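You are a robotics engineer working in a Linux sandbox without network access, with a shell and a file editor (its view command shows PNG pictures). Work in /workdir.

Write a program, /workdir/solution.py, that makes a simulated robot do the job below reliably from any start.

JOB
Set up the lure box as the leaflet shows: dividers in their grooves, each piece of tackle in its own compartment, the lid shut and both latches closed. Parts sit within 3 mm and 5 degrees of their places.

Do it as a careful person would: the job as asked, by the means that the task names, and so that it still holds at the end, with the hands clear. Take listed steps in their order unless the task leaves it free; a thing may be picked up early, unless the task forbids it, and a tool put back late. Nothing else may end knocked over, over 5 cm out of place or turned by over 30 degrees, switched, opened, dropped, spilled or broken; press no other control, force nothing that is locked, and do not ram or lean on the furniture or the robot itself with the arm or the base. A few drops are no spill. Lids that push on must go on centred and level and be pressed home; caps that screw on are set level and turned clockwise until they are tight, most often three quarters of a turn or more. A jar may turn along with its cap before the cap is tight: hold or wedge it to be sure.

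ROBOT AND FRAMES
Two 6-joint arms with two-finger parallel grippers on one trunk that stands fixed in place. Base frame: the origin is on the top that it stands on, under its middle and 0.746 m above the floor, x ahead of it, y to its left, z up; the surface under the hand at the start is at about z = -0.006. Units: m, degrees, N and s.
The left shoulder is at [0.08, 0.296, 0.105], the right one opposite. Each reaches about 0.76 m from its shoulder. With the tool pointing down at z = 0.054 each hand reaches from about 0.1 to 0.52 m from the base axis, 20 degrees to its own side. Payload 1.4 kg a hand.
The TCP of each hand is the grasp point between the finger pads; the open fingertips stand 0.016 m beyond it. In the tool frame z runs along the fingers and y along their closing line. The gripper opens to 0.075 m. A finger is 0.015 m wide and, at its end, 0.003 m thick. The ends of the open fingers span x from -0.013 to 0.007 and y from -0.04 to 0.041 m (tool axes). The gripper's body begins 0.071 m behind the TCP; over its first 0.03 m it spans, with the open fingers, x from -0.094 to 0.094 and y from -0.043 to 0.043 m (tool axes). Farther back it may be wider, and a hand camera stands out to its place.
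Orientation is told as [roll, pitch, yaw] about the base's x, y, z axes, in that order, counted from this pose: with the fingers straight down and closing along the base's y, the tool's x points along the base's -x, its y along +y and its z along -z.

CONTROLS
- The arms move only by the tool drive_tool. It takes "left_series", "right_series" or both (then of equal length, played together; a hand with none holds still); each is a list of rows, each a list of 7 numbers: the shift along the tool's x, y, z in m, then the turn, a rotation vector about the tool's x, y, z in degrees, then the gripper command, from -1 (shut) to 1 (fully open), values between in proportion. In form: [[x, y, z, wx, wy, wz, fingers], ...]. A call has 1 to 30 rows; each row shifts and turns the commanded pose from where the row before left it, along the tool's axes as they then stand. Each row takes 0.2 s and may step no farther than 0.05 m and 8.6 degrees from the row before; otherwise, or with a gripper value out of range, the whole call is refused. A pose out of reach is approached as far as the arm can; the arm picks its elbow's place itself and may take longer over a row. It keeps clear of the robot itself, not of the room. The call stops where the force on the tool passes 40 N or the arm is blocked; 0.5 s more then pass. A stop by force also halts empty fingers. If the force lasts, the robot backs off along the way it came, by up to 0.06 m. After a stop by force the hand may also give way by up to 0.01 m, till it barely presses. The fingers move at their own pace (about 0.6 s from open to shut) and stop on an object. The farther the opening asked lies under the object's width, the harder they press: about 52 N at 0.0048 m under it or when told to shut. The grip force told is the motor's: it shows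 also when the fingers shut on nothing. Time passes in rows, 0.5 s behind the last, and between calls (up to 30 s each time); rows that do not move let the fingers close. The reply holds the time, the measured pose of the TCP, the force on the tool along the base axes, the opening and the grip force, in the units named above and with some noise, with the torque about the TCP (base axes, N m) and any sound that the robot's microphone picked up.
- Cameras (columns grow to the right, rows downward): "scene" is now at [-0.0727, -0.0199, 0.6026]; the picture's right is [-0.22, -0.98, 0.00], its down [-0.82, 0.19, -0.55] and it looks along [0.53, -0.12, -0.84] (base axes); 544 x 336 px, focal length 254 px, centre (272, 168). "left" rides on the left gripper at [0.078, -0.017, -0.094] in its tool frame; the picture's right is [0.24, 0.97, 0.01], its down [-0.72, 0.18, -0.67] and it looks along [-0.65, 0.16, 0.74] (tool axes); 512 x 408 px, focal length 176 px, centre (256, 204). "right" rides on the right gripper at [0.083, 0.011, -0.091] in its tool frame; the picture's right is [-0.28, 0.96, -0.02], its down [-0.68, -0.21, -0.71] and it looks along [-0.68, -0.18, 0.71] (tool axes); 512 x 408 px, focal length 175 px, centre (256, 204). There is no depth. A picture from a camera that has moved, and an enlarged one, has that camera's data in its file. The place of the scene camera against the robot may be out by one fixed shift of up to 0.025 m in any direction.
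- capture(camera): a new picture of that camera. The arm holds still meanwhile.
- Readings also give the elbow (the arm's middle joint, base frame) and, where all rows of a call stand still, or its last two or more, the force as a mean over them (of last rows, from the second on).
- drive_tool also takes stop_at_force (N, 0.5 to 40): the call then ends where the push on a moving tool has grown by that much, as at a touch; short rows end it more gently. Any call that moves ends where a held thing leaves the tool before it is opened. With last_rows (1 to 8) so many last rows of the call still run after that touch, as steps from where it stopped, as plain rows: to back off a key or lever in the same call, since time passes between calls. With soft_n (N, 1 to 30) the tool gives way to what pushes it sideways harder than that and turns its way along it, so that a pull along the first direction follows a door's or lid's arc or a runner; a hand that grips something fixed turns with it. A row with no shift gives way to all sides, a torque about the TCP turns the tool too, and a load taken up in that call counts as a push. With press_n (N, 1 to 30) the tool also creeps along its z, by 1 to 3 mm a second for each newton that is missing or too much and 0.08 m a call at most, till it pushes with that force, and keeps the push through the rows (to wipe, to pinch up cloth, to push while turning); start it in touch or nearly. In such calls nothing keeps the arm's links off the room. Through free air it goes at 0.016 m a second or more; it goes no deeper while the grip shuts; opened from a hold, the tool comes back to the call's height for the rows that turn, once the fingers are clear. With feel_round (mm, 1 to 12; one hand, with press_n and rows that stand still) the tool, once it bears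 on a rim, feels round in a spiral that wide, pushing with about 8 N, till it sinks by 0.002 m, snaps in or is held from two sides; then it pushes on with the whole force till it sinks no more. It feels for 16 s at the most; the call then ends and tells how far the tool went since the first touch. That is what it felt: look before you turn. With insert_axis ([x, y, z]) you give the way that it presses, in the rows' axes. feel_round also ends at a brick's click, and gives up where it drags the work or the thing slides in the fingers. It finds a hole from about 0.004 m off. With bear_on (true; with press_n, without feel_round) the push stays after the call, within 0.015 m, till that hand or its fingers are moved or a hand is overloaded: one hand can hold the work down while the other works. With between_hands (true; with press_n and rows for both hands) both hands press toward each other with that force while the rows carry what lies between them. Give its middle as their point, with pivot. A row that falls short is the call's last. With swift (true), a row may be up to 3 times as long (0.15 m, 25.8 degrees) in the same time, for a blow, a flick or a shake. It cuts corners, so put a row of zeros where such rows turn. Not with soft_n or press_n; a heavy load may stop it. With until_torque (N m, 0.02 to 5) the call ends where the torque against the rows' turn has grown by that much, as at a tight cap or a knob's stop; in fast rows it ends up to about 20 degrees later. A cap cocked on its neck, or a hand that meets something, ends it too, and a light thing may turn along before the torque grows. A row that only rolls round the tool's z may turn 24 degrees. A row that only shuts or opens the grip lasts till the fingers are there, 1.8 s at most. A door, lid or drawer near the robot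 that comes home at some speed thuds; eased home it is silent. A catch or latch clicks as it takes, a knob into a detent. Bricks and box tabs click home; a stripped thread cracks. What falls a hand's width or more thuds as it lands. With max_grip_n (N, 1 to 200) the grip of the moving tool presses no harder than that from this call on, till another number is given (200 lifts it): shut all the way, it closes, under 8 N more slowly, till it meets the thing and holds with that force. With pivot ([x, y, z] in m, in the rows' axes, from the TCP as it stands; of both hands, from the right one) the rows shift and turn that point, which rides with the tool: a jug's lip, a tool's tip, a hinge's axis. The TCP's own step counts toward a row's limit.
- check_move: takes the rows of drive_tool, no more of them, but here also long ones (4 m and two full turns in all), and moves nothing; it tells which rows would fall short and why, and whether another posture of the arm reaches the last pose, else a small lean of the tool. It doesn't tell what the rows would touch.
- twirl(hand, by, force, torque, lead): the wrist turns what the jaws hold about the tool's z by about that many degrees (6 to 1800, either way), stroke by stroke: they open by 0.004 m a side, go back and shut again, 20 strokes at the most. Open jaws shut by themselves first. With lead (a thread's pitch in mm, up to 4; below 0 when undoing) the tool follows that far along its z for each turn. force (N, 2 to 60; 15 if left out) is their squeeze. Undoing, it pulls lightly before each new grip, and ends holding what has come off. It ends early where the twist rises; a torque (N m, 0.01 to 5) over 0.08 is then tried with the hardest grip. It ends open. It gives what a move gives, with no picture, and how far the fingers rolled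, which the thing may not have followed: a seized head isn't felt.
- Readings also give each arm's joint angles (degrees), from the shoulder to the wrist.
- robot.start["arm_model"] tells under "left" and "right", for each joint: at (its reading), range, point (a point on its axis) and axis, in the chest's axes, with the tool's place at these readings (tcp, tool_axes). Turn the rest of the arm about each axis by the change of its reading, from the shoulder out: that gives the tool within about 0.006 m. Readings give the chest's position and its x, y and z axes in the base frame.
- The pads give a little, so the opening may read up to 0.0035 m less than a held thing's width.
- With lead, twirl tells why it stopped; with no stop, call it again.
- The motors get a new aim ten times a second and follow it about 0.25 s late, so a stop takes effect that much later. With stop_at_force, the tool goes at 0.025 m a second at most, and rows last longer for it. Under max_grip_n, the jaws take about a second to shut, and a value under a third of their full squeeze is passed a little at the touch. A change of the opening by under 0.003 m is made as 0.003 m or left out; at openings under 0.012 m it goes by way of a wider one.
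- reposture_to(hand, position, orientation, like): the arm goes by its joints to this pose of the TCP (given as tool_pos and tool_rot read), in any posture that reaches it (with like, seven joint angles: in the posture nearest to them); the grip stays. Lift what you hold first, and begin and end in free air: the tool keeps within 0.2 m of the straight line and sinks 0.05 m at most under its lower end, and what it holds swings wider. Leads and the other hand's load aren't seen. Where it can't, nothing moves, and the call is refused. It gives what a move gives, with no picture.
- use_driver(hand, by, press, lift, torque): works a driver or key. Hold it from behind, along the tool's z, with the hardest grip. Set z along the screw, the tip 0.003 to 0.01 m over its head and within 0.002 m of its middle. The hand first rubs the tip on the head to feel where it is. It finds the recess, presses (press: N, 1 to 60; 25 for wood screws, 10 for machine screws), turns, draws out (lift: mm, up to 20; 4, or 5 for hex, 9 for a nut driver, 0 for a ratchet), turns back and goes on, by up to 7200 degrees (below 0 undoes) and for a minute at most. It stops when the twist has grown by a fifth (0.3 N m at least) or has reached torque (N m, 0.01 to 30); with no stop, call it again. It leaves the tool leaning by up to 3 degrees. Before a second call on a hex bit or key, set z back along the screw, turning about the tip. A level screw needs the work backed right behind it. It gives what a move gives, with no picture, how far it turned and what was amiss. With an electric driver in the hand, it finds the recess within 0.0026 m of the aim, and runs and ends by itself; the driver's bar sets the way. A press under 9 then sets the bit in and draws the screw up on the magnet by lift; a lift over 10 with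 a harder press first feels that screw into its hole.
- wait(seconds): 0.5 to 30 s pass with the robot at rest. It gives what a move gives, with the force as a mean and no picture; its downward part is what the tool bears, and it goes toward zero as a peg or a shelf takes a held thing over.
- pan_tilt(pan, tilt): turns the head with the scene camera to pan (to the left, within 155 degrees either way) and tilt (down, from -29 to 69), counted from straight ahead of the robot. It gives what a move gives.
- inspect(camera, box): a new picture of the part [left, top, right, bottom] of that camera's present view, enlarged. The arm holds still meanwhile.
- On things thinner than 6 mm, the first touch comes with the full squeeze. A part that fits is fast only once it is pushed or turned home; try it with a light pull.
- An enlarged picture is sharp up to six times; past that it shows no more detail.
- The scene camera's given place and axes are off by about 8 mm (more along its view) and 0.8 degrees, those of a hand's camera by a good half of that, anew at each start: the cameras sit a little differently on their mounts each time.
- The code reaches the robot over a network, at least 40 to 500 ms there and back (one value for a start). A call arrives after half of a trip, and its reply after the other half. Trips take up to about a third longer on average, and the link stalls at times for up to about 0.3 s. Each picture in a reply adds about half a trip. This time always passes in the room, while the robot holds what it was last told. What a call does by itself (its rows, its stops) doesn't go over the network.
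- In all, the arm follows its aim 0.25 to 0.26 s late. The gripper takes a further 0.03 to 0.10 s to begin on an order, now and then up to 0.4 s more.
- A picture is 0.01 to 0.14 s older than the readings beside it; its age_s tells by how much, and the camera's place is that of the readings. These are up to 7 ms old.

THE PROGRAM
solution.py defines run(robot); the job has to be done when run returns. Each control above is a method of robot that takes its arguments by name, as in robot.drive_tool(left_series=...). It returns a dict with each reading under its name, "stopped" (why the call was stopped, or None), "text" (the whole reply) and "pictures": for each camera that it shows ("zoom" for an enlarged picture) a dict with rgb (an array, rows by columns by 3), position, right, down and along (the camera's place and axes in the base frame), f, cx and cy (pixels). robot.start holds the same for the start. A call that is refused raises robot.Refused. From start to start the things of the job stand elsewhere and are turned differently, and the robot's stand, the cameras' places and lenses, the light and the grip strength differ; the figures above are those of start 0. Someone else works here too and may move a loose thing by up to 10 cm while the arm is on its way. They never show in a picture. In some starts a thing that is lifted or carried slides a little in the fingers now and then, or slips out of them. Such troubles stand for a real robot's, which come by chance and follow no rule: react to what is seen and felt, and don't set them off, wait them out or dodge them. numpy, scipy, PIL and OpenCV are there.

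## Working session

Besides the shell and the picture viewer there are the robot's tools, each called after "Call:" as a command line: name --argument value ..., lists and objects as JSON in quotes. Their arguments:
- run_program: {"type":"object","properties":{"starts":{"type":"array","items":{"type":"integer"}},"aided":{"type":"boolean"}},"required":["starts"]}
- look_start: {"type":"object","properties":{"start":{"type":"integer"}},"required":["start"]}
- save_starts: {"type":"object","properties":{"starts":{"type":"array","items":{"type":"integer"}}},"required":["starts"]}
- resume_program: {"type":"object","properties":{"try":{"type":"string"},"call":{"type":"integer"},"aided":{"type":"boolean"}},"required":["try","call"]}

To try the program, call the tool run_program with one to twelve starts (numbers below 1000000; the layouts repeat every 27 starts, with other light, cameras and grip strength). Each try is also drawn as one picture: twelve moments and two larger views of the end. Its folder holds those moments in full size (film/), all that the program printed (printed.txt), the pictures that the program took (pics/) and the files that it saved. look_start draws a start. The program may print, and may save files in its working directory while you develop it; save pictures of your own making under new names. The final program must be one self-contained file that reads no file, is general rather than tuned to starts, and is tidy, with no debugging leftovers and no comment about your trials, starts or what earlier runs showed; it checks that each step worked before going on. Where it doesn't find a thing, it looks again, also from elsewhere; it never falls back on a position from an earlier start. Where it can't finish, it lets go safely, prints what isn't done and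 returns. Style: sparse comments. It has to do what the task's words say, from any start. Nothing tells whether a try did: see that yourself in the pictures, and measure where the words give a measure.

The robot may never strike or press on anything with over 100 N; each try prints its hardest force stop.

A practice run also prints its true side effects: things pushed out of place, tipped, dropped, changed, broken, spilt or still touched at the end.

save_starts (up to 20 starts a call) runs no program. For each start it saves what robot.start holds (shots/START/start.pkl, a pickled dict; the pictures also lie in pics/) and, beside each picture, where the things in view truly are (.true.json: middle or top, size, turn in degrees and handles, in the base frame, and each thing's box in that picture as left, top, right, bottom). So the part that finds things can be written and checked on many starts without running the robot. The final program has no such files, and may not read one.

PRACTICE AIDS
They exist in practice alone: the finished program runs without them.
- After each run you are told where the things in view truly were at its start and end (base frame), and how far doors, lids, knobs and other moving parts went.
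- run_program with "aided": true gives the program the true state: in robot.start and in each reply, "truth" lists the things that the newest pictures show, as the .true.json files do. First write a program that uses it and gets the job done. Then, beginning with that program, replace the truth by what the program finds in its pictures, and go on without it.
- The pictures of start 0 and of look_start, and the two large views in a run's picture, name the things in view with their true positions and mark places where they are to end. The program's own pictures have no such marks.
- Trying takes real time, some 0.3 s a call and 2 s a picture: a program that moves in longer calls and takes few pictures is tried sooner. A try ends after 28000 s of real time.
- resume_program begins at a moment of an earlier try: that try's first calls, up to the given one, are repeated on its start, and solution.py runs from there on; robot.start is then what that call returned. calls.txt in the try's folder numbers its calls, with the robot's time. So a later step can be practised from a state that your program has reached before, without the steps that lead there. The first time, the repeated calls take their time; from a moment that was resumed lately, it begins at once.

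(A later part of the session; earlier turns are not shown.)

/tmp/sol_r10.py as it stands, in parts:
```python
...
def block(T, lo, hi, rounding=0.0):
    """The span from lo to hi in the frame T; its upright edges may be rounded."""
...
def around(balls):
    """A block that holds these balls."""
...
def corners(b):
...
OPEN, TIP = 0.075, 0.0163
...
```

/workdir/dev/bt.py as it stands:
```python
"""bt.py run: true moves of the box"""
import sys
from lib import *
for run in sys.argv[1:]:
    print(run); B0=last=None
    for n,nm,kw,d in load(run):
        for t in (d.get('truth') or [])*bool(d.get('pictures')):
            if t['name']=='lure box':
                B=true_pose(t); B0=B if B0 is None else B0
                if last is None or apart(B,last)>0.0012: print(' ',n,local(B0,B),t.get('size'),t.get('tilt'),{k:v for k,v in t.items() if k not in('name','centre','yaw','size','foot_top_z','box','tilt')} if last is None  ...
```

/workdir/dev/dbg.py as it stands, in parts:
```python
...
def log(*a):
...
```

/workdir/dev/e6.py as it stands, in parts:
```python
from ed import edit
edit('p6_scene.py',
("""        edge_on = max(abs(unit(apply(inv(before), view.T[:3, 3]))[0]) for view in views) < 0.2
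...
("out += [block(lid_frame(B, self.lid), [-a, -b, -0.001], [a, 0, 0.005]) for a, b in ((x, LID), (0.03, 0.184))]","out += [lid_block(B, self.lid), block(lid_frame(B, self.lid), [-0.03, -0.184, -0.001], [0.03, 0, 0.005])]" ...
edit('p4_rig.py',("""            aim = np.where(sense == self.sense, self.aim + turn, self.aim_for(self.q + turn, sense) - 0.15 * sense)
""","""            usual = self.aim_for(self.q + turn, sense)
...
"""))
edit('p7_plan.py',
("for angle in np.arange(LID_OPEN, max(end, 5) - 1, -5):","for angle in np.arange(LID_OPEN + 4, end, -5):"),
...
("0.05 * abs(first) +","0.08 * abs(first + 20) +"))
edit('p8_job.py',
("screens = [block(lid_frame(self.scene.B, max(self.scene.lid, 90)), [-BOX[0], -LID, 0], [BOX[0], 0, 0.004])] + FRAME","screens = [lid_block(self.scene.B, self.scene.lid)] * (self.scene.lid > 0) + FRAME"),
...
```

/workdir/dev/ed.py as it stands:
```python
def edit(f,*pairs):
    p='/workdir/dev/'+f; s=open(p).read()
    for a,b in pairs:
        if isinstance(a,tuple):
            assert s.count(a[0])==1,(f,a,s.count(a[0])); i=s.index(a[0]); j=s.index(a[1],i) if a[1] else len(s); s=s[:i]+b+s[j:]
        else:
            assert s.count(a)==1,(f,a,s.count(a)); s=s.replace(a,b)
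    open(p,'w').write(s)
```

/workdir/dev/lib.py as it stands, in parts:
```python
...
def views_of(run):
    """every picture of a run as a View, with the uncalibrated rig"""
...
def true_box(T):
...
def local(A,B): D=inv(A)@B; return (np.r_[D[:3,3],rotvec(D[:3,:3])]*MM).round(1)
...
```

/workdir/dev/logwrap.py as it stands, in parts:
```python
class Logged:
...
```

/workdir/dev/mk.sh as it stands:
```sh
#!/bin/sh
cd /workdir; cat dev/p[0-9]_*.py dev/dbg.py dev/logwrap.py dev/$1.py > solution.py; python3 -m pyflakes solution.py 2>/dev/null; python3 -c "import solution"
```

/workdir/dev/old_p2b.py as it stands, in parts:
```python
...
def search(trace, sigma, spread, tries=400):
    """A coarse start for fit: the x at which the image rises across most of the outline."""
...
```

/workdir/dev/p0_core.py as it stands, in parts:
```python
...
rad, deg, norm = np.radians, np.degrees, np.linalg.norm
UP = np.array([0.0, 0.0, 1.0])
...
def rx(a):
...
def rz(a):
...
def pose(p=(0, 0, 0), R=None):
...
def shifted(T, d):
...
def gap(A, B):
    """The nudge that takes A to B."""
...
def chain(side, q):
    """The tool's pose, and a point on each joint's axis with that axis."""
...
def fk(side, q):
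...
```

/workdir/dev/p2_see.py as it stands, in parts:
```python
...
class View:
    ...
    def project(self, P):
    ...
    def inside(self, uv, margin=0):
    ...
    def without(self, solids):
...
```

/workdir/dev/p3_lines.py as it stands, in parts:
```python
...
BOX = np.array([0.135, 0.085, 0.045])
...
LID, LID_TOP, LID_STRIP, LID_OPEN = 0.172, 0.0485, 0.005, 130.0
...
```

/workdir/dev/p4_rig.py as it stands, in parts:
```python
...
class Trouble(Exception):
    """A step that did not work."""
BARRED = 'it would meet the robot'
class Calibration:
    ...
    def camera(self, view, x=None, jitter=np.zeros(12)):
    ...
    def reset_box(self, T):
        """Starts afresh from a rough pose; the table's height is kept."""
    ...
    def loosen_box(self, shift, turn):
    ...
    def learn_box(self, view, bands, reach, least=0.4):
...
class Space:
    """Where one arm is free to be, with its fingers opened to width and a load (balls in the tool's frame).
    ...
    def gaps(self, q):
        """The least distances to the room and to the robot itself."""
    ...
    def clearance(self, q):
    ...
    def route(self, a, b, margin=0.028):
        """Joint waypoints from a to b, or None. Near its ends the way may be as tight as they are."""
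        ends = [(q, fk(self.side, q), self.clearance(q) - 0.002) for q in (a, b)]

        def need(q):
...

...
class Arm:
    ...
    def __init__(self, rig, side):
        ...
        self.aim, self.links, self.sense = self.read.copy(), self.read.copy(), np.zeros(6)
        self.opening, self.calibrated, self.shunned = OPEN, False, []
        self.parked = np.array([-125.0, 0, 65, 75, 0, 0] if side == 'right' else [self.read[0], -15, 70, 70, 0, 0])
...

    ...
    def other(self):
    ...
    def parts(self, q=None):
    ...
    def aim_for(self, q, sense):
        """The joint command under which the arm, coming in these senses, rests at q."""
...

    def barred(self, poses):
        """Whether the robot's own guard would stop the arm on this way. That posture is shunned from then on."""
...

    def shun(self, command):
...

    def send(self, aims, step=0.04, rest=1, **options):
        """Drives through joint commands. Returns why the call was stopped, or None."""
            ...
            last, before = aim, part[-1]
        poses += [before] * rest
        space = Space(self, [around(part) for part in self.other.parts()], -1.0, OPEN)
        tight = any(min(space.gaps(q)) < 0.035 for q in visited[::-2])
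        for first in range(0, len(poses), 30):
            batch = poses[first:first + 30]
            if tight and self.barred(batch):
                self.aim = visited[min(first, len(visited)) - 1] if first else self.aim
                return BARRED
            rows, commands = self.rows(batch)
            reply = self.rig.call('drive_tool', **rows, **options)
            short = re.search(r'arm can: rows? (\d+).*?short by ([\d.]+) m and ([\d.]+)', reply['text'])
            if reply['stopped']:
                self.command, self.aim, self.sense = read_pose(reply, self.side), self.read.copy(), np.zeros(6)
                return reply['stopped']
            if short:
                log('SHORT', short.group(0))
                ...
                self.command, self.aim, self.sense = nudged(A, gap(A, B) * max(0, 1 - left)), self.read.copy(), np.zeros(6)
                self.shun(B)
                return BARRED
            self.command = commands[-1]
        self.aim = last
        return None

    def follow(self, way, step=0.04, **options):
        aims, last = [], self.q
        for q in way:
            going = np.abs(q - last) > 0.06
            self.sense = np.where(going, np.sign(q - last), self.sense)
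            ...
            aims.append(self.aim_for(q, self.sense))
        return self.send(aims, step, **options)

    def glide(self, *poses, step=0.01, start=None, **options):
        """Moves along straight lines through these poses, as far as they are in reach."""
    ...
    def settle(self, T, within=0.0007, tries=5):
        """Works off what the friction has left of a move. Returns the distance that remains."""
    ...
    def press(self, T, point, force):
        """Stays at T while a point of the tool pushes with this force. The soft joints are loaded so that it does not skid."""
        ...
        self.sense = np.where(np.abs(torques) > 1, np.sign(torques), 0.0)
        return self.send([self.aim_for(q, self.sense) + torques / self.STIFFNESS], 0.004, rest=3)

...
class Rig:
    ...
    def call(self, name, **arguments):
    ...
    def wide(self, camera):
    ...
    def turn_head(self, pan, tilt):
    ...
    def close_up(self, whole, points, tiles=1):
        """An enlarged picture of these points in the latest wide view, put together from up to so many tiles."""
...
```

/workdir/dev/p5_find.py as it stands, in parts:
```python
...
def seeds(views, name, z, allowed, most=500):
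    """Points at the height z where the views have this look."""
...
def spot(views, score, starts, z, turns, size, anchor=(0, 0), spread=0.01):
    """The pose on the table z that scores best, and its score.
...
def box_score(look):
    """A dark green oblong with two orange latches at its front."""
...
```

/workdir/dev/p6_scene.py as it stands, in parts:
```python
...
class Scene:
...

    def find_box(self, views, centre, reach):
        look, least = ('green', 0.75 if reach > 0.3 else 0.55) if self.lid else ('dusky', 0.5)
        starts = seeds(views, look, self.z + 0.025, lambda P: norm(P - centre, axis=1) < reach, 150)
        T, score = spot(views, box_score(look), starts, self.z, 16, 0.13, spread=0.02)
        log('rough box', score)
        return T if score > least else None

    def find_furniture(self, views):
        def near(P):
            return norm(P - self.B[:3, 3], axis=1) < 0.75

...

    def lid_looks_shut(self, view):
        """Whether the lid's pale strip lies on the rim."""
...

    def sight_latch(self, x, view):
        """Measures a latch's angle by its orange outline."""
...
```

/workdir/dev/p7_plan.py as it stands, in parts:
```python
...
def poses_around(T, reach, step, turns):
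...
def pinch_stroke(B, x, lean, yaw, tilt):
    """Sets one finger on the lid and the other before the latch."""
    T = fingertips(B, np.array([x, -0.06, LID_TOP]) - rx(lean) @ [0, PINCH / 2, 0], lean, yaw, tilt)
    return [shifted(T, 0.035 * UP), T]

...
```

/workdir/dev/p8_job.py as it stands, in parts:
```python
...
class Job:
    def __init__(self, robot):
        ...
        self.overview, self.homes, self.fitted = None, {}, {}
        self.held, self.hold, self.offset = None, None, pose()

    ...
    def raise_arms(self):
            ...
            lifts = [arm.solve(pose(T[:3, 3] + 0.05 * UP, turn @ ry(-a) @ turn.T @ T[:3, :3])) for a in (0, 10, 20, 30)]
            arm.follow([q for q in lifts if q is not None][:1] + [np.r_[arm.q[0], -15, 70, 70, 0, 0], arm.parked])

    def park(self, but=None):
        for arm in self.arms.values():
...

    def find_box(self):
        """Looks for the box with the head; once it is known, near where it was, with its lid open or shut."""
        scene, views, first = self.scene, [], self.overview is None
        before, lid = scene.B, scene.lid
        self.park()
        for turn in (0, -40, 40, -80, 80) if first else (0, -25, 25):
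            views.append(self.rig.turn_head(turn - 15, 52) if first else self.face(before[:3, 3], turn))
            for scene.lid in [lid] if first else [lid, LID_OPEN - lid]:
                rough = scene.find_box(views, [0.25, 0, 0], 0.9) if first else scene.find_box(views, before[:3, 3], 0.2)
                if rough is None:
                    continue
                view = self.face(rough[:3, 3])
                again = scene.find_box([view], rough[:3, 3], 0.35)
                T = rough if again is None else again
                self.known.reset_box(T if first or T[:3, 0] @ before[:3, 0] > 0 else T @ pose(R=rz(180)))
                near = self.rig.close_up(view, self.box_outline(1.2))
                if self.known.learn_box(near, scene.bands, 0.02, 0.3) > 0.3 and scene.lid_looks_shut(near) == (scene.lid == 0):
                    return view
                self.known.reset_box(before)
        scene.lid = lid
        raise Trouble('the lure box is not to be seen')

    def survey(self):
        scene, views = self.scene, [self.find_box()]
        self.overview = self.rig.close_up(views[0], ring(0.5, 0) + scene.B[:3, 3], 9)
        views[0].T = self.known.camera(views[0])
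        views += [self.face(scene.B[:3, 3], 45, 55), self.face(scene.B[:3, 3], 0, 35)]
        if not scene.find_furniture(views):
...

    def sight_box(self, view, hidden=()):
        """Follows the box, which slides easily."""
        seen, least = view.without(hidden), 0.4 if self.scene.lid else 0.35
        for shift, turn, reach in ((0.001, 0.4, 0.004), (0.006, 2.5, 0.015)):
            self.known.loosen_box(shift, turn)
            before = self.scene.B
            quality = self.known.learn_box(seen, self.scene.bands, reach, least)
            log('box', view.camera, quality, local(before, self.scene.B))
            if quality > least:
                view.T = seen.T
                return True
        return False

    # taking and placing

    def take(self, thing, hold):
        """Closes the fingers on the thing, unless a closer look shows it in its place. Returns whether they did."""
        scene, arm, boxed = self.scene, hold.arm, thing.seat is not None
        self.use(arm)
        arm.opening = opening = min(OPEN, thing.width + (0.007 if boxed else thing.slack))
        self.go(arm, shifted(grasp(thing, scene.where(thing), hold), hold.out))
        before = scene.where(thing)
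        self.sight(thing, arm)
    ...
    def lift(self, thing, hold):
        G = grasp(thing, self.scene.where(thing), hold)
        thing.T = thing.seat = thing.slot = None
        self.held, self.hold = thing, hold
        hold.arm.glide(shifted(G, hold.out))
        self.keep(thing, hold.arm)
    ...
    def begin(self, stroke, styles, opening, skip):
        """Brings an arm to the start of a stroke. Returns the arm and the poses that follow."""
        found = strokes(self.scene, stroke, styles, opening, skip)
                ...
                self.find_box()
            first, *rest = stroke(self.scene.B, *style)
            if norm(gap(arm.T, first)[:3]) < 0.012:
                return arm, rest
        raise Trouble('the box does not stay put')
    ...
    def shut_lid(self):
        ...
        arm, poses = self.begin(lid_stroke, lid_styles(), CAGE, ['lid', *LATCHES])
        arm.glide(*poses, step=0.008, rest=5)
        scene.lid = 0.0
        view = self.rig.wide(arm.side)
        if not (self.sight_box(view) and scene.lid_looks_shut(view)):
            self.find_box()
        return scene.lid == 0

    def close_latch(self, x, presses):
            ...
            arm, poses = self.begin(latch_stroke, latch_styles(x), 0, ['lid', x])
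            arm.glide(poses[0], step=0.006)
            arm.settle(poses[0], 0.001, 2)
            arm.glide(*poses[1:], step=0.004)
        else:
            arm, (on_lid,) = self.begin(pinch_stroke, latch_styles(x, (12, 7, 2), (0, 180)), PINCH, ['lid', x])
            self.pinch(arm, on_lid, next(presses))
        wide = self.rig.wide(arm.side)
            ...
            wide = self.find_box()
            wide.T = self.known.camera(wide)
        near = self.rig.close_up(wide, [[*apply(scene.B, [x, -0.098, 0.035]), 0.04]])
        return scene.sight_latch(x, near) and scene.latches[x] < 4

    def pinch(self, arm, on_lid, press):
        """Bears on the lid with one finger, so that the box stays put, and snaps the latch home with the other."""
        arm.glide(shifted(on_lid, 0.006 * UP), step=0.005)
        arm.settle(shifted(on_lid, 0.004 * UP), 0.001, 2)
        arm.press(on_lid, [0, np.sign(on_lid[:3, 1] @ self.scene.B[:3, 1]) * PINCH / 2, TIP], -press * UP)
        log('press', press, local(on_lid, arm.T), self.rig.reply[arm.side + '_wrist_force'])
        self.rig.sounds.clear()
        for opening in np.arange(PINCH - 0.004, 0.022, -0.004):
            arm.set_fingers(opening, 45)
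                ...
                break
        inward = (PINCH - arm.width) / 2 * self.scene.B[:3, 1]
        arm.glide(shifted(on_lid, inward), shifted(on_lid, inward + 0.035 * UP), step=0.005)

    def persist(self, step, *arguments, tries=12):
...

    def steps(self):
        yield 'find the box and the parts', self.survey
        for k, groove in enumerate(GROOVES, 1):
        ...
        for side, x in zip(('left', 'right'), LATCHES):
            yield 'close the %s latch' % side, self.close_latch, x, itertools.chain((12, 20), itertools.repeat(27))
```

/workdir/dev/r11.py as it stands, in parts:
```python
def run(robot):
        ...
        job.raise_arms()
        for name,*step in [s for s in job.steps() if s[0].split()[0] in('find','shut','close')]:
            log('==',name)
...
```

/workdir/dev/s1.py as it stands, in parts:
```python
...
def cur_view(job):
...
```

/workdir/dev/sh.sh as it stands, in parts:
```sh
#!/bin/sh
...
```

```bash
cd /workdir/dev && python3 bt.py 031_start111 031_start114 031_start121 | cut -c1-60; for s in 111 114 121; do echo "=== $s"; awk '/== shut/{p=1} p' ../runs/031_start$s/out.txt | grep -v " cal \| go \| pinch " | cut -c1-130 | head -70; done; head -20 ../runs/031_start113/out.txt
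```

```text
031_start111
  0 [0. 0. 0. 0. 0. 0.] [0.27, 0.177, 0.045] 0 {}
  93 [-0.1  1.4  0.   0.   0.   0. ] [0.27, 0.177, 0.045] 0 
  114 [-0.7  7.   0.   0.   0.  -1. ] [0.27, 0.177, 0.045] 0
  125 [-0.4 10.6  0.   0.   0.   0. ] [0.27, 0.177, 0.045] 0
  142 [-9.5 29.6  0.   0.   0.   5. ] [0.27, 0.177, 0.045] 0
  157 [-9.  31.8  0.   0.   0.   6. ] [0.27, 0.177, 0.045] 0
  172 [-16.5  41.6   0.    0.    0.    8. ] [0.27, 0.177, 0.
031_start114
  0 [0. 0. 0. 0. 0. 0.] [0.27, 0.177, 0.045] 0 {}
  82 [-0.8  0.6  0.   0.   0.  -1. ] [0.27, 0.177, 0.045] 0 
  108 [-0.3  6.4  0.   0.   0.  -2. ] [0.27, 0.177, 0.045] 0
  116 [-1.1  7.   0.   0.   0.  -1. ] [0.27, 0.177, 0.045] 0
  131 [ 0.4 10.8  0.   0.   0.   0. ] [0.27, 0.177, 0.045] 0
031_start121
  0 [0. 0. 0. 0. 0. 0.] [0.27, 0.177, 0.045] 0 {}
  69 [-0.2  3.   0.   0.   0.  -1. ] [0.27, 0.177, 0.045] 0 
  78 [-0.3  5.   0.   0.   0.  -1. ] [0.27, 0.177, 0.045] 0 
  92 [-0.5  9.   0.   0.   0.  -2. ] [0.27, 0.177, 0.045] 0 
  103 [-1.6 11.9  0.   0.   0.  -2. ] [0.27, 0.177, 0.045] 0
  121 [-1.9 17.9  0.   0.   0.  -1. ] [0.27, 0.177, 0.045] 0
=== 111
49 78 == shut the lid
49 78 stroke lid_stroke 10.323 right (0.082, 10, 20, 0, -20)
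51 88 box right 0.514 [ 0.2 -0.4  0.2  0.   0.  -0.1]
53 102 HEARD thud
55 105 box right 0.647 [0.7 0.6 0.2 0.  0.  0.2]
55 105 lid 30 [-0.37  -0.288 -0.182] [0.409 0.503 0.552]
55 105 == close the left latch
55 105 stroke latch_stroke -12.107 right (-0.075, -5, 0, 20)
56 105 BARRED right hand would fall short: row 6, 7 (row 6: the arm would meet the robot's body; short by 0.019 m and 6.0 degrees;
57 105 BARRED right hand would fall short: row 6, 7 (row 6: the arm would meet the robot's body; short by 0.019 m and 6.0 degrees;
58 105 BARRED right hand would fall short: row 6, 7 (row 6: the arm would meet the robot's body; short by 0.019 m and 6.0 degrees;
59 105 BARRED right hand would fall short: row 6, 7 (row 6: the arm would meet the robot's body; short by 0.019 m and 6.0 degrees;
60 105 BARRED right hand would fall short: row 6, 7 (row 6: the arm would meet the robot's body; short by 0.019 m and 6.0 degrees;
61 105 BARRED right hand would fall short: row 6, 7 (row 6: the arm would meet the robot's body; short by 0.019 m and 6.0 degrees;
61 105 TROUBLE there is no free way for the right arm
61 105 stroke latch_stroke -13.578 right (-0.075, -5, -180, -30)
62 105 BARRED right hand would fall short: row 26, 27, 28, 29, 30 (row 26: the arm would meet the robot's body; short by 0.007 m a
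63 105 BARRED right hand would fall short: row 26, 27, 28, 29, 30 (row 26: the arm would meet the robot's body; short by 0.007 m a
64 105 BARRED right hand would fall short: row 26, 27, 28, 29, 30 (row 26: the arm would meet the robot's body; short by 0.007 m a
65 105 BARRED right hand would fall short: row 26, 27, 28, 29, 30 (row 26: the arm would meet the robot's body; short by 0.007 m a
66 105 BARRED right hand would fall short: row 29, 30 (row 29: the arm would meet the robot's body; short by 0.017 m and 7.0 degre
67 105 BARRED right hand would fall short: row 29, 30 (row 29: the arm would meet the robot's body; short by 0.017 m and 7.0 degre
67 105 TROUBLE there is no free way for the right arm
67 105 stroke latch_stroke -13.578 right (-0.075, -5, -180, -30)
68 105 BARRED right hand would fall short: row 29, 30 (row 29: the arm would meet the robot's body; short by 0.017 m and 7.0 degre
69 105 BARRED right hand would fall short: row 29, 30 (row 29: the arm would meet the robot's body; short by 0.017 m and 7.0 degre
70 105 BARRED right hand would fall short: row 29, 30 (row 29: the arm would meet the robot's body; short by 0.017 m and 7.0 degre
71 105 BARRED right hand would fall short: row 27, 28, 29 (row 27: the arm would meet the robot's body; short by 0.018 m and 8.0 d
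72 105 BARRED right hand would fall short: row 27, 28, 29 (row 27: the arm would meet the robot's body; short by 0.018 m and 8.0 d
73 105 BARRED right hand would fall short: row 27, 28, 29 (row 27: the arm would meet the robot's body; short by 0.018 m and 8.0 d
73 105 TROUBLE there is no free way for the right arm
73 105 stroke latch_stroke -13.578 right (-0.075, -5, -180, -30)
74 105 BARRED right hand would fall short: row 27, 28, 29 (row 27: the arm would meet the robot's body; short by 0.018 m and 8.0 d
75 105 BARRED right hand would fall short: row 28, 29, 30 (row 28: the arm would meet the robot's body; short by 0.014 m and 3.0 d
76 105 BARRED right hand would fall short: row 28, 29, 30 (row 28: the arm would meet the robot's body; short by 0.014 m and 3.0 d
77 105 BARRED right hand would fall short: row 28, 29, 30 (row 28: the arm would meet the robot's body; short by 0.014 m and 3.0 d
78 105 BARRED right hand would fall short: row 28, 29, 30 (row 28: the arm would meet the robot's body; short by 0.014 m and 3.0 d
81 134 BARRED right hand would fall short: row 9 (row 9: the arm would meet the robot's body; short by 0.015 m and 5.0 degrees; no
81 134 TROUBLE there is no free way for the right arm
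81 134 stroke latch_stroke -15.094 right (-0.075, -5, -30, 30)
86 146 box right 0.588 [-1.1 -1.   0.3  0.   0.  -0.3]
87 146 BARRED right hand would fall short: row 7, 8, 9, 10, 11, 12, 13 (row 7: the arm would meet the robot's body; short by 0.003
88 146 BARRED right hand would fall short: row 1, 2 (row 1: the arm would meet the robot's body; short by 0.02 m and 1.0 degrees; 
93 158 box right 0.646 [-0.3  0.8  0.   0.   0.  -0.1]
94 158 latch -0.075 9 0.400
94 158 stroke pinch_stroke 10.695 right (-0.075, 2, 0, 0)
97 162 box right 0.675 [1.3 1.4 0.2 0.  0.  0.1]
103 170 press 12 [ 0.9 -4.7  0.6  1.1 -0.  -1.2] [0.5, 1.0, 14.1]
113 185 HEARD click
114 185 box right 0.426 [-1.2  0.9  0.   0.   0.  -0.9]
115 185 latch -0.075 0 0.244
115 185 == close the right latch
115 185 stroke latch_stroke 11.652 right (0.075, 25, -30, -10)
118 190 box right 0.501 [0.2 2.6 0.2 0.  0.  0.1]
125 206 box right 0.331 [0. 0. 0. 0. 0. 0.]
125 206 box right 0.594 [0.  5.7 0.  0.  0.  1.1]
126 206 latch 0.075 10 0.543
126 206 stroke pinch_stroke 21.259 right (0.075, 12, 0, 0)
128 209 box right 0.680 [-0.4  0.1  0.   0.   0.   0. ]
132 218 press 12 [ 1.5 -2.9  0.6  1.5 -0.1 -0.5] [-1.9, -4.9, 13.9]
142 233 box right 0.000 [0. 0. 0. 0. 0. 0.]
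142 233 box right 0.139 [0. 0. 0. 0. 0. 0.]
145 240 rough box 1.143
147 241 rough box 1.150
148 241 lid 60 [0.176 0.338 0.43 ] [0.842 0.902 0.989]
149 241 latch 0.075 33 0.465
149 241 stroke latch_stroke 15.021 right (0.075, 25, -30, 0)
151 248 box right 0.509 [-0.5  0.5 -0.1  0.   0.   0.1]
157 263 box right 0.600 [0.2 1.9 0.  0.  0.  0.4]
158 263 latch 0.075 7 0.554
=== 114
50 79 == shut the lid
50 79 stroke lid_stroke 5.300 left (-0.082, -20, 5, 0, -40)
78 139 box left 0.522 [ 0.3 -0.6 -0.   0.   0.  -0.1]
80 153 HEARD thud
82 156 box left 0.548 [-0.   0.7  0.1  0.   0.   0. ]
82 156 lid 56 [-0.159  0.118  0.287] [0.188 0.658 0.958]
82 156 == close the left latch
82 156 stroke latch_stroke 16.260 right (-0.075, 25, -180, 0)
86 170 box right 0.615 [-0.4 -0.1  0.1  0.   0.   0.1]
90 184 box right 0.633 [-1.1 -0.2  0.   0.   0.  -0. ]
91 184 latch -0.075 14 0.481
91 184 stroke pinch_stroke 21.259 right (-0.075, 12, 0, 0)
94 193 box right 0.700 [ 1.2  0.   0.1  0.   0.  -0.1]
98 203 press 12 [-1.8 -4.1  1.   0.8 -0.8 -0.2] [-1.2, -0.5, 15.7]
105 216 HEARD click
108 224 box right 0.276 [0. 0. 0. 0. 0. 0.]
108 224 box right 0.677 [ 0.7  7.5  0.   0.   0.  -1. ]
109 224 latch -0.075 0 0.526
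109 224 == close the right latch
109 224 stroke latch_stroke 16.260 right (0.075, 25, 0, 0)
111 228 box right 0.788 [-0.3 -0.4 -0.   0.   0.  -0. ]
116 243 box right 0.748 [ 0.6  0.6  0.   0.   0.  -0.1]
117 243 latch 0.075 10 0.502
117 243 stroke pinch_stroke 21.259 right (0.075, 12, 0, 0)
119 246 box right 0.784 [-0.5  0.2 -0.   0.   0.   0.2]
123 256 press 12 [ 1.6 -3.5 -0.3  1.   0.2 -0.3] [0.9, 0.0, 15.4]
128 262 HEARD click
131 269 box right 0.720 [ 0.3  3.  -0.   0.   0.   1. ]
132 269 latch 0.075 0 0.529
=== 121
59 76 == shut the lid
59 76 stroke lid_stroke 8.732 right (-0.082, 10, 35, 0, 20)
62 89 box right 0.450 [ 0.5 -0.4  0.   0.   0.   0. ]
68 107 HEARD thud
69 107 box right 0.715 [-0.1  3.2  0.4  0.   0.  -0.2]
69 107 lid 42 [-0.367  0.324  0.398] [0.334 0.76  1.03 ]
69 107 == close the left latch
69 107 stroke latch_stroke 12.608 right (-0.075, 15, -150, 0)
74 117 box right 0.668 [-0.3  1.2 -0.1  0.   0.  -0.2]
78 130 box right 0.658 [-0.2  1.2  0.   0.   0.  -0.3]
79 130 latch -0.075 11 0.538
79 130 stroke pinch_stroke 21.259 right (-0.075, 12, 180, 0)
81 132 box right 0.644 [ 0.1  0.4  0.   0.   0.  -0. ]
84 139 press 12 [ 0.6  4.6  0.2 -1.1 -0.  -0. ] [-1.5, 0.6, 14.4]
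89 145 HEARD click
92 151 box right 0.607 [ 0.5  3.3 -0.   0.   0.  -0.8]
93 151 latch -0.075 0 0.452
93 151 == close the right latch
93 151 stroke latch_stroke 7.338 right (0.075, 5, 0, 10)
96 159 box right 0.765 [ 0.4  1.2  0.1  0.   0.  -0.2]
103 172 box right 0.772 [-0.9  1.6 -0.   0.   0.   0.2]
104 172 latch 0.075 13 0.513
104 172 stroke pinch_stroke 21.259 right (0.075, 12, 0, 0)
106 174 box right 0.764 [-0.6  0.5 -0.   0.   0.   0.3]
110 181 press 12 [ 0.8 -4.6  0.5  1.3  0.1  0.1] [0.7, -0.5, 14.8]
117 189 HEARD click
121 196 box right 0.425 [-0.8  0.2  0.   0.   0.   1. ]
122 196 latch 0.075 0 0.153
2 9 == find the box and the parts
4 10 rough box 1.339
6 12 rough box 1.323
7 12 lid 60 [-0.375 -0.298 -0.156] [0.447 0.526 0.725]
9 15 rough box 1.331
11 17 rough box 1.315
12 17 lid 60 [-0.373 -0.295 -0.161] [0.425 0.506 0.761]
14 19 rough box 1.266
16 21 rough box 1.308
17 21 lid 60 [-0.378 -0.314 -0.155] [0.425 0.525 0.78 ]
19 24 rough box 1.266
21 26 rough box 1.315
22 26 lid 60 [-0.381 -0.33  -0.162] [0.434 0.526 0.744]
24 29 rough box 1.255
26 31 rough box 1.319
27 31 lid 60 [-0.388 -0.331 -0.163] [0.425 0.527 0.727]
27 31 TROUBLE the lure box is not to be seen
29 33 rough box 1.336
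31 35 rough box 1.309
32 35 lid 60 [-0.373 -0.312 -0.16 ] [0.451 0.547 0.708]
```

```bash
cd /workdir/dev && ./sh.sh 031_start111 97 180 BARRED | grep -v stroke;  ./sh.sh 031_start114 94 131 | grep pinch; python3 v.py 031_start111 128 142 149 031_start121 106 121 122
```

```text
103 press 12 [0.9 -4.7 0.6 1.1 0 -1.2] [0.5, 1.0, 14.1]
104 pinch 0.041 0.200 [1.1, -0.5, 12.8]
105 pinch 0.037 1.400 [1.7, -0.2, 11.6]
107 pinch 0.035 7.000 [1.3, 0.2, 13.0]
109 pinch 0.030 7.300 [0.9, 0.2, 14.1]
111 pinch 0.027 6.600 [1.4, 0.7, 14.6]
113 HEARD click
115 latch -0.075 0 0.244
115 == close the right latch
126 latch 0.075 10 0.543
132 press 12 [1.5 -2.9 0.6 1.5 -0.1 -0.5] [-1.9, -4.9, 13.9]
133 pinch 0.042 5.700 [-1.5, -3.3, 14.0]
135 pinch 0.038 6.400 [-1.7, -2.6, 14.0]
137 pinch 0.034 5.800 [-1.9, -3.4, 14.8]
139 pinch 0.031 5.600 [-1.3, -2.5, 15.3]
140 pinch 0.026 6.000 [-1.2, -2.9, 15.9]
148 lid 60 [0.176 0.338 0.43] [0.842 0.902 0.989]
149 latch 0.075 33 0.465
158 latch 0.075 7 0.554
164 press 20 [-3. -4. 0.7 2.1 -1.1 -0.5] [-0.8, -1.0, 21.2]
165 pinch 0.042 1.100 [0.2, -1.5, 20.5]
166 pinch 0.037 2.000 [-0.3, -0.8, 21.3]
167 pinch 0.034 2.000 [1.2, -2.3, 20.5]
168 pinch 0.029 2.800 [-0.7, 1.0, 20.3]
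170 pinch 0.027 10.900 [-1.8, 0.0, 19.9]
171 HEARD click
173 latch 0.075 0 0.538
99 pinch 0.041 1.300 [0.0, 0.0, 15.0]
100 pinch 0.037 1.500 [-0.1, 0.4, 14.8]
102 pinch 0.035 11.400 [-1.7, -0.7, 15.3]
104 pinch 0.031 11.100 [-0.8, -0.5, 14.3]
106 pinch 0.029 21.600 [-1.8, -0.9, 14.7]
117 stroke pinch_stroke 21.259 right (0.075, 12, 0, 0)
124 pinch 0.041 1.500 [0.7, -0.1, 14.9]
125 pinch 0.037 1.800 [1.2, 0.3, 15.0]
127 pinch 0.035 9.100 [0.2, -0.7, 15.1]
129 pinch 0.031 9.900 [-0.2, 0.0, 15.8]
```

View /tmp/a.png

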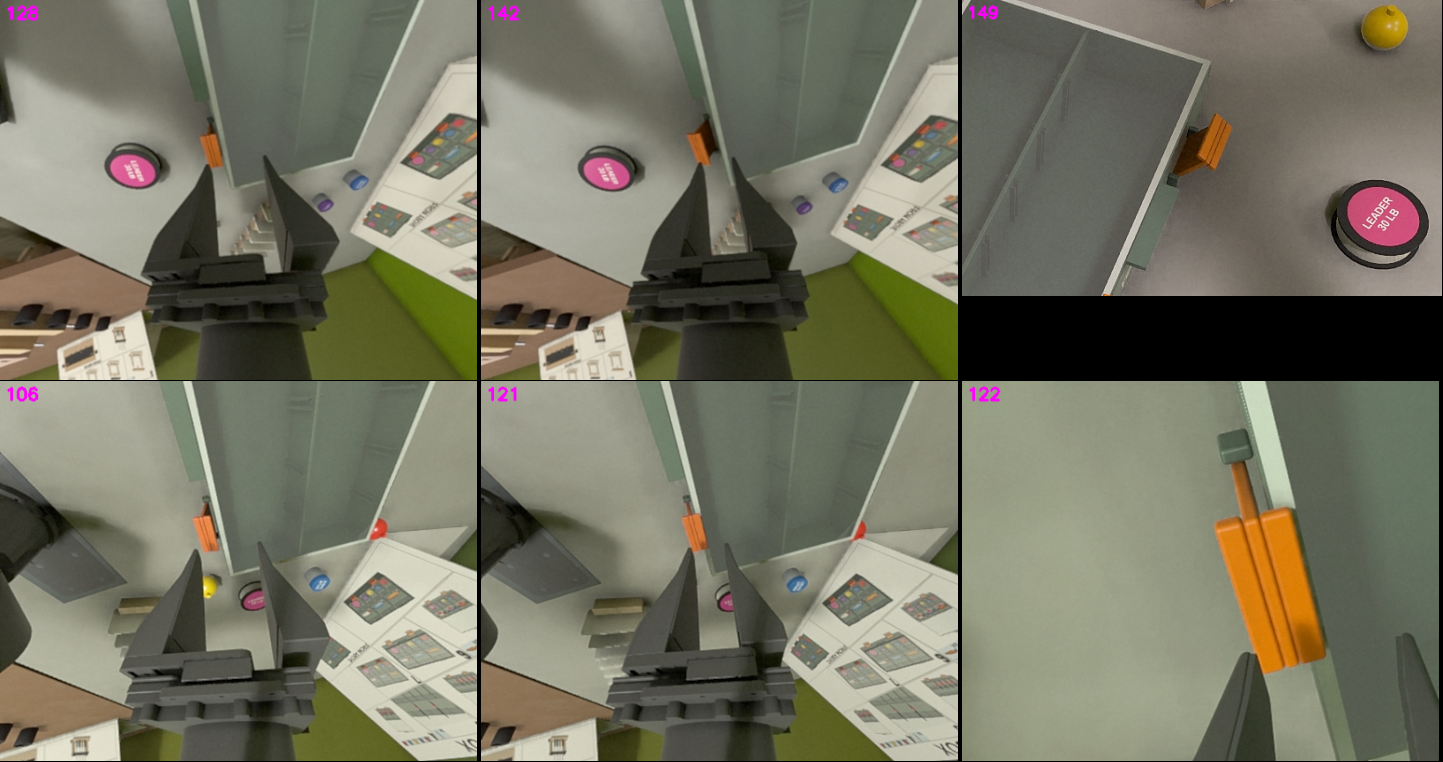

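```bash
cd /workdir/dev && cat > s4.py <<'E'
from s1 import *
import copy
def one(run):
    out=[]
    for i,job,a in snaps(run,'sight_box'):
        v=cur_view(job); qs=[]
        for bands in (box_bands,shut_box_bands):
            k=copy.deepcopy(job.known); k.loosen_box(.006,2.5); qs.append(k.learn_box(copy.copy(v),bands,0.015,2))
        out.append('%d%s %.2f/%.2f'%(i,'os'[job.scene.lid==0],*qs))
    print(run,' | '.join(out))
    rig,V=views_of(run); out=[]
    for v in V:
        if v.camera=='scene' and v.call=='inspect' and true_box(v.truth) is not None:
            B=true_box(v.truth); rig.known.rough_box=B
            if not v.inside(v.project(corners(block(B,BOX*[-1,-1,0],BOX)))).all(): continue
            qs=[]
            for bands in (box_bands,shut_box_bands):
                k=copy.deepcopy(rig.known); k.reset_box(B); qs.append(k.learn_box(copy.copy(v),bands,0.03,2))
            out.append('%d %.2f/%.2f'%(v.n,*qs))
    print('   head',' | '.join(out[:4]))
for run in ('031_start111','031_start114','031_start121','031_start113'): one(run)
E
python3 s4.py
```

```text
031_start111 180 181 29
031_start111 51o 0.51/0.39 | 55s 0.44/0.64 | 86s 0.42/0.61 | 93s 0.32/0.65 | 97s 0.33/0.68 | 114s 0.34/0.66 | 118s 0.44/0.50 | 125s 0.36/0.59 | 128s 0.38/0.68 | 142s 0.17/0.14 | 151s 0.33/0.51 | 157s 0.35/0.60 | 160s 0.41/0.70 | 172s 0.42/0.67
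   head 7 0.61/0.40 | 148 0.44/0.80 | 177 0.48/0.79
031_start114 139 140 18
031_start114 78o 0.52/0.44 | 82s 0.43/0.55 | 86s 0.38/0.61 | 90s 0.40/0.63 | 94s 0.38/0.69 | 108s 0.38/0.66 | 111s 0.33/0.79 | 116s 0.45/0.74 | 119s 0.42/0.78 | 131s 0.40/0.72
   head 7 0.64/0.48 | 136 0.49/0.80
031_start121 129 130 18
031_start121 62o 0.45/0.41 | 69s 0.36/0.68 | 74s 0.46/0.67 | 78s 0.40/0.66 | 81s 0.27/0.64 | 92s 0.27/0.61 | 96s 0.42/0.77 | 103s 0.38/0.77 | 106s 0.42/0.76 | 121s 0.39/0.67
   head 7 0.60/0.45 | 126 0.47/0.77
031_start113 158 159 12
031_start113 
   head 7 0.64/0.38 | 12 0.64/0.38 | 17 0.64/0.39 | 22 0.64/0.38
```

```bash
cd /workdir/dev && python3 - <<'E'
from ed import edit
edit('p6_scene.py',(("    def lid_looks_shut(self, view):","    def sight_latch"),""))
edit('p4_rig.py',
(("    def barred(self, poses):","    def send("),""),
("""            if tight and self.barred(batch):
                self.aim = visited[min(first, len(visited)) - 1] if first else self.aim
                return BARRED
            rows, commands = self.rows(batch)
""","""            rows, commands = self.rows(batch)
            short = tight and re.search(r'fall short: rows? (\\d+)', self.rig.call('check_move', **rows)['text'])
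            if short:
                log('BARRED', self.rig.robot.last_text[:200])
                self.refused = visited[first + int(short.group(1)) - 1]
                return BARRED
"""),
("        poses += [before] * rest\n","""        space = Space(self, [around(part) for part in self.other.parts()], -1.0, OPEN)
        tight = any(min(space.gaps(q)) < 0.035 for q in visited[::-2])
        poses, visited = poses + [before] * rest, visited + [last] * rest
"""),
("""* rest
        space = Space(self, [around(part) for part in self.other.parts()], -1.0, OPEN)
        tight = any(min(space.gaps(q)) < 0.035 for q in visited[::-2])
""","* rest\n"),
("""            batch = poses[first:first + 30]
            rows, commands = self.rows(batch)
""","""            rows, commands = self.rows(poses[first:first + 30])
"""),
("                self.shun(B)\n","                self.refused = visited[first + int(short.group(1)) - 1]\n"),
("""            self.command = commands[-1]
        self.aim = last
""","""            self.command, self.aim = commands[-1], visited[first + len(commands) - 2]
"""),
("""        aims, last = [], self.q
        for q in way:""","""        aims, last = [], self.q
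        passed = np.vstack([last] + [np.linspace(a, b, 40) for a, b in zip([last] + way, way)])
        for q in way:"""),
("""        return self.send(aims, step, **options)
""","""        stopped = self.send(aims, step, **options)
        if stopped == BARRED:
            self.shunned.append(passed[np.argmin(norm((passed - self.refused) * Space.travel, axis=1))])
        return stopped
"""),
("self.opening, self.calibrated, self.shunned = OPEN, False, []","self.opening, self.calibrated, self.refused, self.shunned = OPEN, False, None, []"),
("""        return self.send([self.aim_for(q, self.sense) + torques / self.STIFFNESS], 0.004, rest=3)""",
"""        aim = self.aim_for(q, self.sense)
        return self.send([aim, aim + torques / self.STIFFNESS], 0.004, rest=3)"""),
("""        ends = [(q, fk(self.side, q), self.clearance(q) - 0.002) for q in (a, b)]
""","""        if self.gaps(b)[1] < -0.003:
            return None
        ends = [(q, fk(self.side, q), self.clearance(q) - 0.002) for q in (a, b)]
"""))
edit('p7_plan.py',
("""np.array([x, -0.06, LID_TOP]) - rx(lean) @ [0, PINCH / 2, 0], lean, yaw, tilt)
    return [shifted(T, 0.035 * UP), T]""","""np.array([x, -0.063, LID_TOP]) - rx(lean) @ [0, PINCH / 2, 0], lean, yaw, tilt)
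    return [shifted(T, 0.035 * B[:3, :3] @ rx(lean) @ UP), T]"""))
edit('p8_job.py',
(("    def sight_box(self, view, hidden=()):","    # taking and placing"),'''    def sight_box(self, view, hidden=()):
        """Follows the box, which slides easily."""
        seen, known, bands = view.without(hidden), self.known, self.scene.bands
        known.loosen_box(0.001, 0.4)
        bumped = copy.deepcopy(known)
        bumped.loosen_box(0.006, 2.5)
        before = self.scene.B
        far = bumped.learn_box(seen, bands, 0.015)
        near = known.learn_box(seen, bands, 0.004, max(0.4, far - 0.04))
        if far > 0.4 and near <= max(0.4, far - 0.04):
            known.x, known.cov = bumped.x, bumped.cov
        log('box', view.camera, near, far, local(before, self.scene.B))
        view.T = seen.T
        return max(near, far) > 0.4

    def sight_lid(self, view):
        """Tells a shut lid from an open one by the edges that fit better."""
        opened, shut = (self.known.learn_box(view, bands, 0.015, np.inf) for bands in (box_bands, shut_box_bands))
        log('lid', opened, shut)
        self.scene.lid = 0.0 if shut > opened else LID_OPEN

'''),
(("    def find_box(self):","    def survey"),'''    def find_box(self):
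        """Looks for the box with the head; once it is known, near where it was. Returns the view of it."""
        scene, views, first = self.scene, [], self.overview is None
        before = scene.B
        self.park()
        for turn in (0, -40, 40, -80, 80) if first else (0, -25, 25):
            views.append(self.rig.turn_head(turn - 15, 52) if first else self.face(before[:3, 3], turn))
            rough = scene.find_box(views, [0.25, 0, 0], 0.9) if first else scene.find_box(views, before[:3, 3], 0.2)
            if rough is None:
                continue
            view = self.face(rough[:3, 3])
            again = scene.find_box([view], rough[:3, 3], 0.35 if first else 0.2)
            T = rough if again is None else again
            self.known.reset_box(T if first or T[:3, 0] @ before[:3, 0] > 0 else T @ pose(R=rz(180)))
            near = self.rig.close_up(view, self.box_outline(1.2))
            if not first:
                self.sight_lid(near)
            if self.known.learn_box(near, scene.bands, 0.02, 0.3) > 0.3:
                view.T = self.known.camera(view)
                return view
            self.known.reset_box(before)
        raise Trouble('the lure box is not to be seen')

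'''),
("        views[0].T = self.known.camera(views[0])\n",""),
("            wide.T = self.known.camera(wide)\n",""),
("""        scene.lid = 0.0
        view = self.rig.wide(arm.side)
        if not (self.sight_box(view) and scene.lid_looks_shut(view)):
""","""        view = self.rig.wide(arm.side)
        self.known.loosen_box(0.004, 1.5)
        self.sight_lid(view)
        if scene.lid or not self.sight_box(view):
"""),
("""            arm, (on_lid,) = self.begin(pinch_stroke, latch_styles(x, (12, 7, 2), (0, 180)), PINCH, ['lid', x])
            self.pinch(arm, on_lid, next(presses))""","""            arm, poses = self.begin(pinch_stroke, latch_styles(x, (21, 16, 11, 6, 2), (0, 180)), PINCH, ['lid', x])
            self.pinch(arm, *poses, next(presses))"""),
("""            first, *rest = stroke(self.scene.B, *style)
            if norm(gap(arm.T, first)[:3]) < 0.012:
                return arm, rest""","""            poses = stroke(self.scene.B, *style)
            if norm(gap(arm.T, poses[0])[:3]) < 0.012:
                return arm, poses"""),
("Returns the arm and the poses that follow.","Returns the arm and the stroke's poses."),
("arm.glide(*poses, step=0.008, rest=5)","arm.glide(*poses[1:], step=0.008, rest=5)"),
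("""            arm.glide(poses[0], step=0.006)
            arm.settle(poses[0], 0.001, 2)
            arm.glide(*poses[1:], step=0.004)""","""            arm.glide(poses[1], step=0.006)
            arm.settle(poses[1], 0.001, 2)
            arm.glide(*poses[2:], step=0.004)"""),
("def pinch(self, arm, on_lid, press):","def pinch(self, arm, above, on_lid, press):"),
("""        arm.glide(shifted(on_lid, 0.006 * UP), step=0.005)
        arm.settle(shifted(on_lid, 0.004 * UP), 0.001, 2)
""","""        out = gap(on_lid, above)[:3]
        arm.glide(shifted(on_lid, 0.17 * out), step=0.005)
        arm.settle(shifted(on_lid, 0.11 * out), 0.001, 2)
"""),
("np.arange(PINCH - 0.004, 0.022, -0.004)","np.arange(PINCH - 0.008, 0.02, -0.004)"),
("""        inward = (PINCH - arm.width) / 2 * self.scene.B[:3, 1]
        arm.glide(shifted(on_lid, inward), shifted(on_lid, inward + 0.035 * UP), step=0.005)
""","""        here = arm.T
        arm.press(here, UP, np.zeros(3))
        arm.glide(shifted(here, out - 0.003 * self.scene.B[:3, 1]), step=0.005)
"""),
("itertools.chain((12, 20), itertools.repeat(27))","itertools.chain((18, 25), itertools.repeat(31))"))
edit('p6_scene.py',
(("    def find_box(self, views, centre, reach):","    def find_furniture"),'''    def find_box(self, views, centre, reach):
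        """The box's rough pose. A short search also allows for the tackle in it and for a shut lid."""
        look, least = ('green', 0.75) if reach > 0.3 else ('dusky', 0.5)
        starts = seeds(views, look, self.z + 0.025, lambda P: norm(P - centre, axis=1) < reach, 150)
        T, score = spot(views, box_score(look), starts, self.z, 16, 0.13, spread=0.02)
        log('rough box', score)
        return T if score > least else None

'''))
E
sed -n '/    def send/,/    def follow/p' p4_rig.py
sed -e "s/in('find','shut','close')/in('find','put','shut','close')/" -i r11.py
cat > r12.py <<'E'


def run(robot):
    robot = Logged(robot); job=Job(robot); sc=job.scene
    job.raise_arms(); job.survey(); B=sc.B
    job.slide('box',[(c,T) for c,T in poses_around(B,0.1,0.025,(0,)) if c>0.07],lambda t:10)
    print(local(B,sc.B)); job.park()
E
cd /workdir && dev/mk.sh r12
```

```text
    def send(self, aims, step=0.04, rest=1, **options):
        """Drives through joint commands. Returns why the call was stopped, or None."""
        poses, visited, last, before = [], [], self.aim, self.command
        for aim in aims:
            aim = np.clip(aim, np.maximum(Q_LOW + 0.1, [-180, -180, 18, -180, -180, -180]), Q_HIGH - 0.1)
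            for n in range(1, 400):
                part = [fk(self.side, q) for q in np.linspace(last, aim, n + 1)[1:]]
                moves = np.array([gap(A, B) for A, B in zip([before] + part, part)])
                if norm(moves[:, :3], axis=1).max() < step and deg(norm(moves[:, 3:], axis=1)).max() < min(8.3, step * 300):
                    break
            poses, visited = poses + part, visited + list(np.linspace(last, aim, n + 1)[1:])
            last, before = aim, part[-1]
        space = Space(self, [around(part) for part in self.other.parts()], -1.0, OPEN)
        tight = any(min(space.gaps(q)) < 0.035 for q in visited[::-2])
        poses, visited = poses + [before] * rest, visited + [last] * rest
        for first in range(0, len(poses), 30):
            rows, commands = self.rows(poses[first:first + 30])
            short = tight and re.search(r'fall short: rows? (\d+)', self.rig.call('check_move', **rows)['text'])
            if short:
                log('BARRED', self.rig.robot.last_text[:200])
                self.refused = visited[first + int(short.group(1)) - 1]
                return BARRED
            reply = self.rig.call('drive_tool', **rows, **options)
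            short = re.search(r'arm can: rows? (\d+).*?short by ([\d.]+) m and ([\d.]+)', reply['text'])
            if reply['stopped']:
                self.command, self.aim, self.sense = read_pose(reply, self.side), self.read.copy(), np.zeros(6)
                return reply['stopped']
            if short:
                log('SHORT', short.group(0))
                A, B = commands[int(short.group(1)) - 1:][:2]
                left = (float(short.group(2)) + 0.1 * rad(float(short.group(3)))) / (norm(gap(A, B).reshape(2, 3), axis=1) @ [1, 0.1] + 1e-6)
                self.command, self.aim, self.sense = nudged(A, gap(A, B) * max(0, 1 - left)), self.read.copy(), np.zeros(6)
                self.refused = visited[first + int(short.group(1)) - 1]
                return BARRED
            self.command, self.aim = commands[-1], visited[first + len(commands) - 2]
        return None

    def follow(self, way, step=0.04, **options):
```

Call:
run_program --starts '[112]' --aided true

```text
start 112: the program ran to its end; ended at 171 s after 93 calls; force stops 0; side effects: none; picture: runs/032_start112/film.png
truly, at the start (base frame, m): lure box middle [0.394, 0.042, 0.019], turned -27.0 degrees; divider middle [0.358, -0.245, 0.022], turned -54.0 degrees; divider middle [0.378, -0.272, 0.022], turned -54.0 degrees; divider middle [0.398, -0.3, 0.022], turned -54.0 degrees; divider middle [0.418, -0.327, 0.022], turned -54.0 degrees; divider middle [0.438, -0.355, 0.022], turned -54.0 degrees; divider middle [0.457, -0.382, 0.022], turned -54.0 degrees; round bobber middle [0.319, -0.346, 0.014], turned -24.0 degrees; split shot tub middle [0.136, -0.227, 0.011], turned -180.0 degrees; round bobber middle [0.496, -0.254, 0.014], turned -150.0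 degrees; swivel tub middle [0.215, -0.042, 0.011], turned 88.0 degrees; leader spool middle [0.257, -0.131, 0.006], turned 5.0 degrees; small crankbait middle [0.137, -0.14, 0.006], turned -5.0 degrees; small crankbait middle [0.085, -0.041, 0.006], turned 26.0 degrees; small crankbait middle [0.159, 0.196, 0.006], turned -54.0 degrees; divider block middle [0.407, -0.313, 0.006], turned -54.0 degrees
truly, at the end (base frame, m): lure box middle [0.357, 0.085, 0.019], turned -28.0 degrees; divider middle [0.358, -0.245, 0.022], turned -54.0 degrees; divider middle [0.378, -0.272, 0.022], turned -54.0 degrees; divider middle [0.398, -0.3, 0.022], turned -54.0 degrees; divider middle [0.418, -0.327, 0.022], turned -54.0 degrees; divider middle [0.438, -0.355, 0.022], turned -54.0 degrees; divider middle [0.457, -0.382, 0.022], turned -54.0 degrees; round bobber middle [0.319, -0.346, 0.014], turned -24.0 degrees; split shot tub middle [0.136, -0.227, 0.011], turned -180.0 degrees; round bobber middle [0.496, -0.254, 0.014], turned -150.0 degrees; swivel tub middle [0.215, -0.042, 0.011], turned 88.0 degrees; leader spool middle [0.257, -0.131, 0.006], turned 5.0 degrees; small crankbait middle [0.137, -0.14, 0.006], turned -5.0 degrees; small crankbait middle [0.085, -0.041, 0.006], turned 26.0 degrees; small crankbait middle [0.159, 0.196, 0.006], turned -54.0 degrees; lure box lid middle [0.427, 0.214, 0.108], turned to 130.0 degrees (shut 0.0, open 130.0)
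truly, parts that move: lure box lid turns from 0 (shut) to 130 (open) degrees: 130 at the start, 130 to 130 on the way, 130 at the end; right lure box latch turns from 0 (shut) to 70 (open) degrees: 70 at the start, 70 to 70 on the way, 70 at the end; left lure box latch turns from 0 (shut) to 70 (open) degrees: 70 at the start, 70 to 70 on the way, 70 at the end
[-58.3  16.4   2.1   0.    0.   -0.3]
```

```bash
cd /workdir/dev && python3 - <<'E'
from ed import edit
edit('p8_job.py',
("""        before = self.scene.B
        far = bumped""","""        before = self.scene.B  #D
        far = bumped"""),
("""        thing.T = thing.seat = thing.slot = None
        self.held, self.hold = thing, hold
""","""        self.held, self.hold, self.origin = thing, hold, self.scene.where(thing)
        thing.T = thing.seat = thing.slot = None
"""),
("self.held, self.hold, self.offset = None, None, pose()","self.held, self.hold, self.origin, self.offset = None, None, None, pose()"),
("""    def steps(self):
""","""    def withdraw(self):
        \"\"\"Returns what is still held to where it was taken from, and moves the hands clear.\"\"\"
        if self.held:
            self.set_down(self.held, self.hold, self.origin)
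        self.park()
        return True

    def steps(self):
        yield 'raise the arms', self.raise_arms
"""),
("""[np.r_[arm.q[0], -15, 70, 70, 0, 0], arm.parked])
""","""[np.r_[arm.q[0], -15, 70, 70, 0, 0], arm.parked])
        return True
"""))
E
cat > p9_run.py <<'E'


def run(robot):
    job = Job(robot)

    def attempt(name, *step):
        log('==', name)
        try:
            job.persist(*step)
        except (Trouble, robot.Refused) as trouble:
            log('FAILED', name, trouble)
            print('Could not %s: %s.' % (name, trouble))
            return False
        return True

    JOB.append(job)  #D
    steps = job.steps()
    for name, *step in steps:
        if not attempt(name, *step) and step[0] != job.put_back:
            print('Not done: %s.' % '; '.join([name] + [later[0] for later in steps]))
            break
    attempt('move the hands clear', job.withdraw)
E
cat > r10.py <<'E'


JOB, plain_run = [], run


def run(robot):
    import time; t0=time.time()
    robot = Logged(robot) if type(robot).__name__!='Replay' else robot
    try:
        plain_run(robot); job=JOB[0]
        job.rig.close_up(job.face(job.scene.B[:3,3]),job.box_outline())
    except Exception as e:
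        if type(e).__name__=='End': raise
        import traceback; log(traceback.format_exc()); print(traceback.format_exc()[-400:])
    print('END',round(time.time()-t0),round(time.process_time()),__import__('resource').getrusage(0).ru_maxrss//1000)
    JOB[0].rig.turn_head(120,0); JOB[0].rig.wide('right')
E
cat r10.py > r11.py; cat >> r11.py <<'E'


all_steps = Job.steps
Job.steps = lambda self: (s for s in all_steps(self) if s[0].split()[0] in ('raise', 'find', 'put', 'shut', 'close'))
E
cat > final.sh <<'E'
#!/bin/sh
cd /workdir; cat dev/p[0-9]_*.py | grep -v '^ *log(\|#D$' > solution.py; python3 -c "import solution"; wc solution.py
E
chmod +x final.sh; cd /workdir; dev/final.sh; grep -n "log(" solution.py | grep -v np.log; dev/mk.sh r11
```

```text
  2382  14692 114958 solution.py
```

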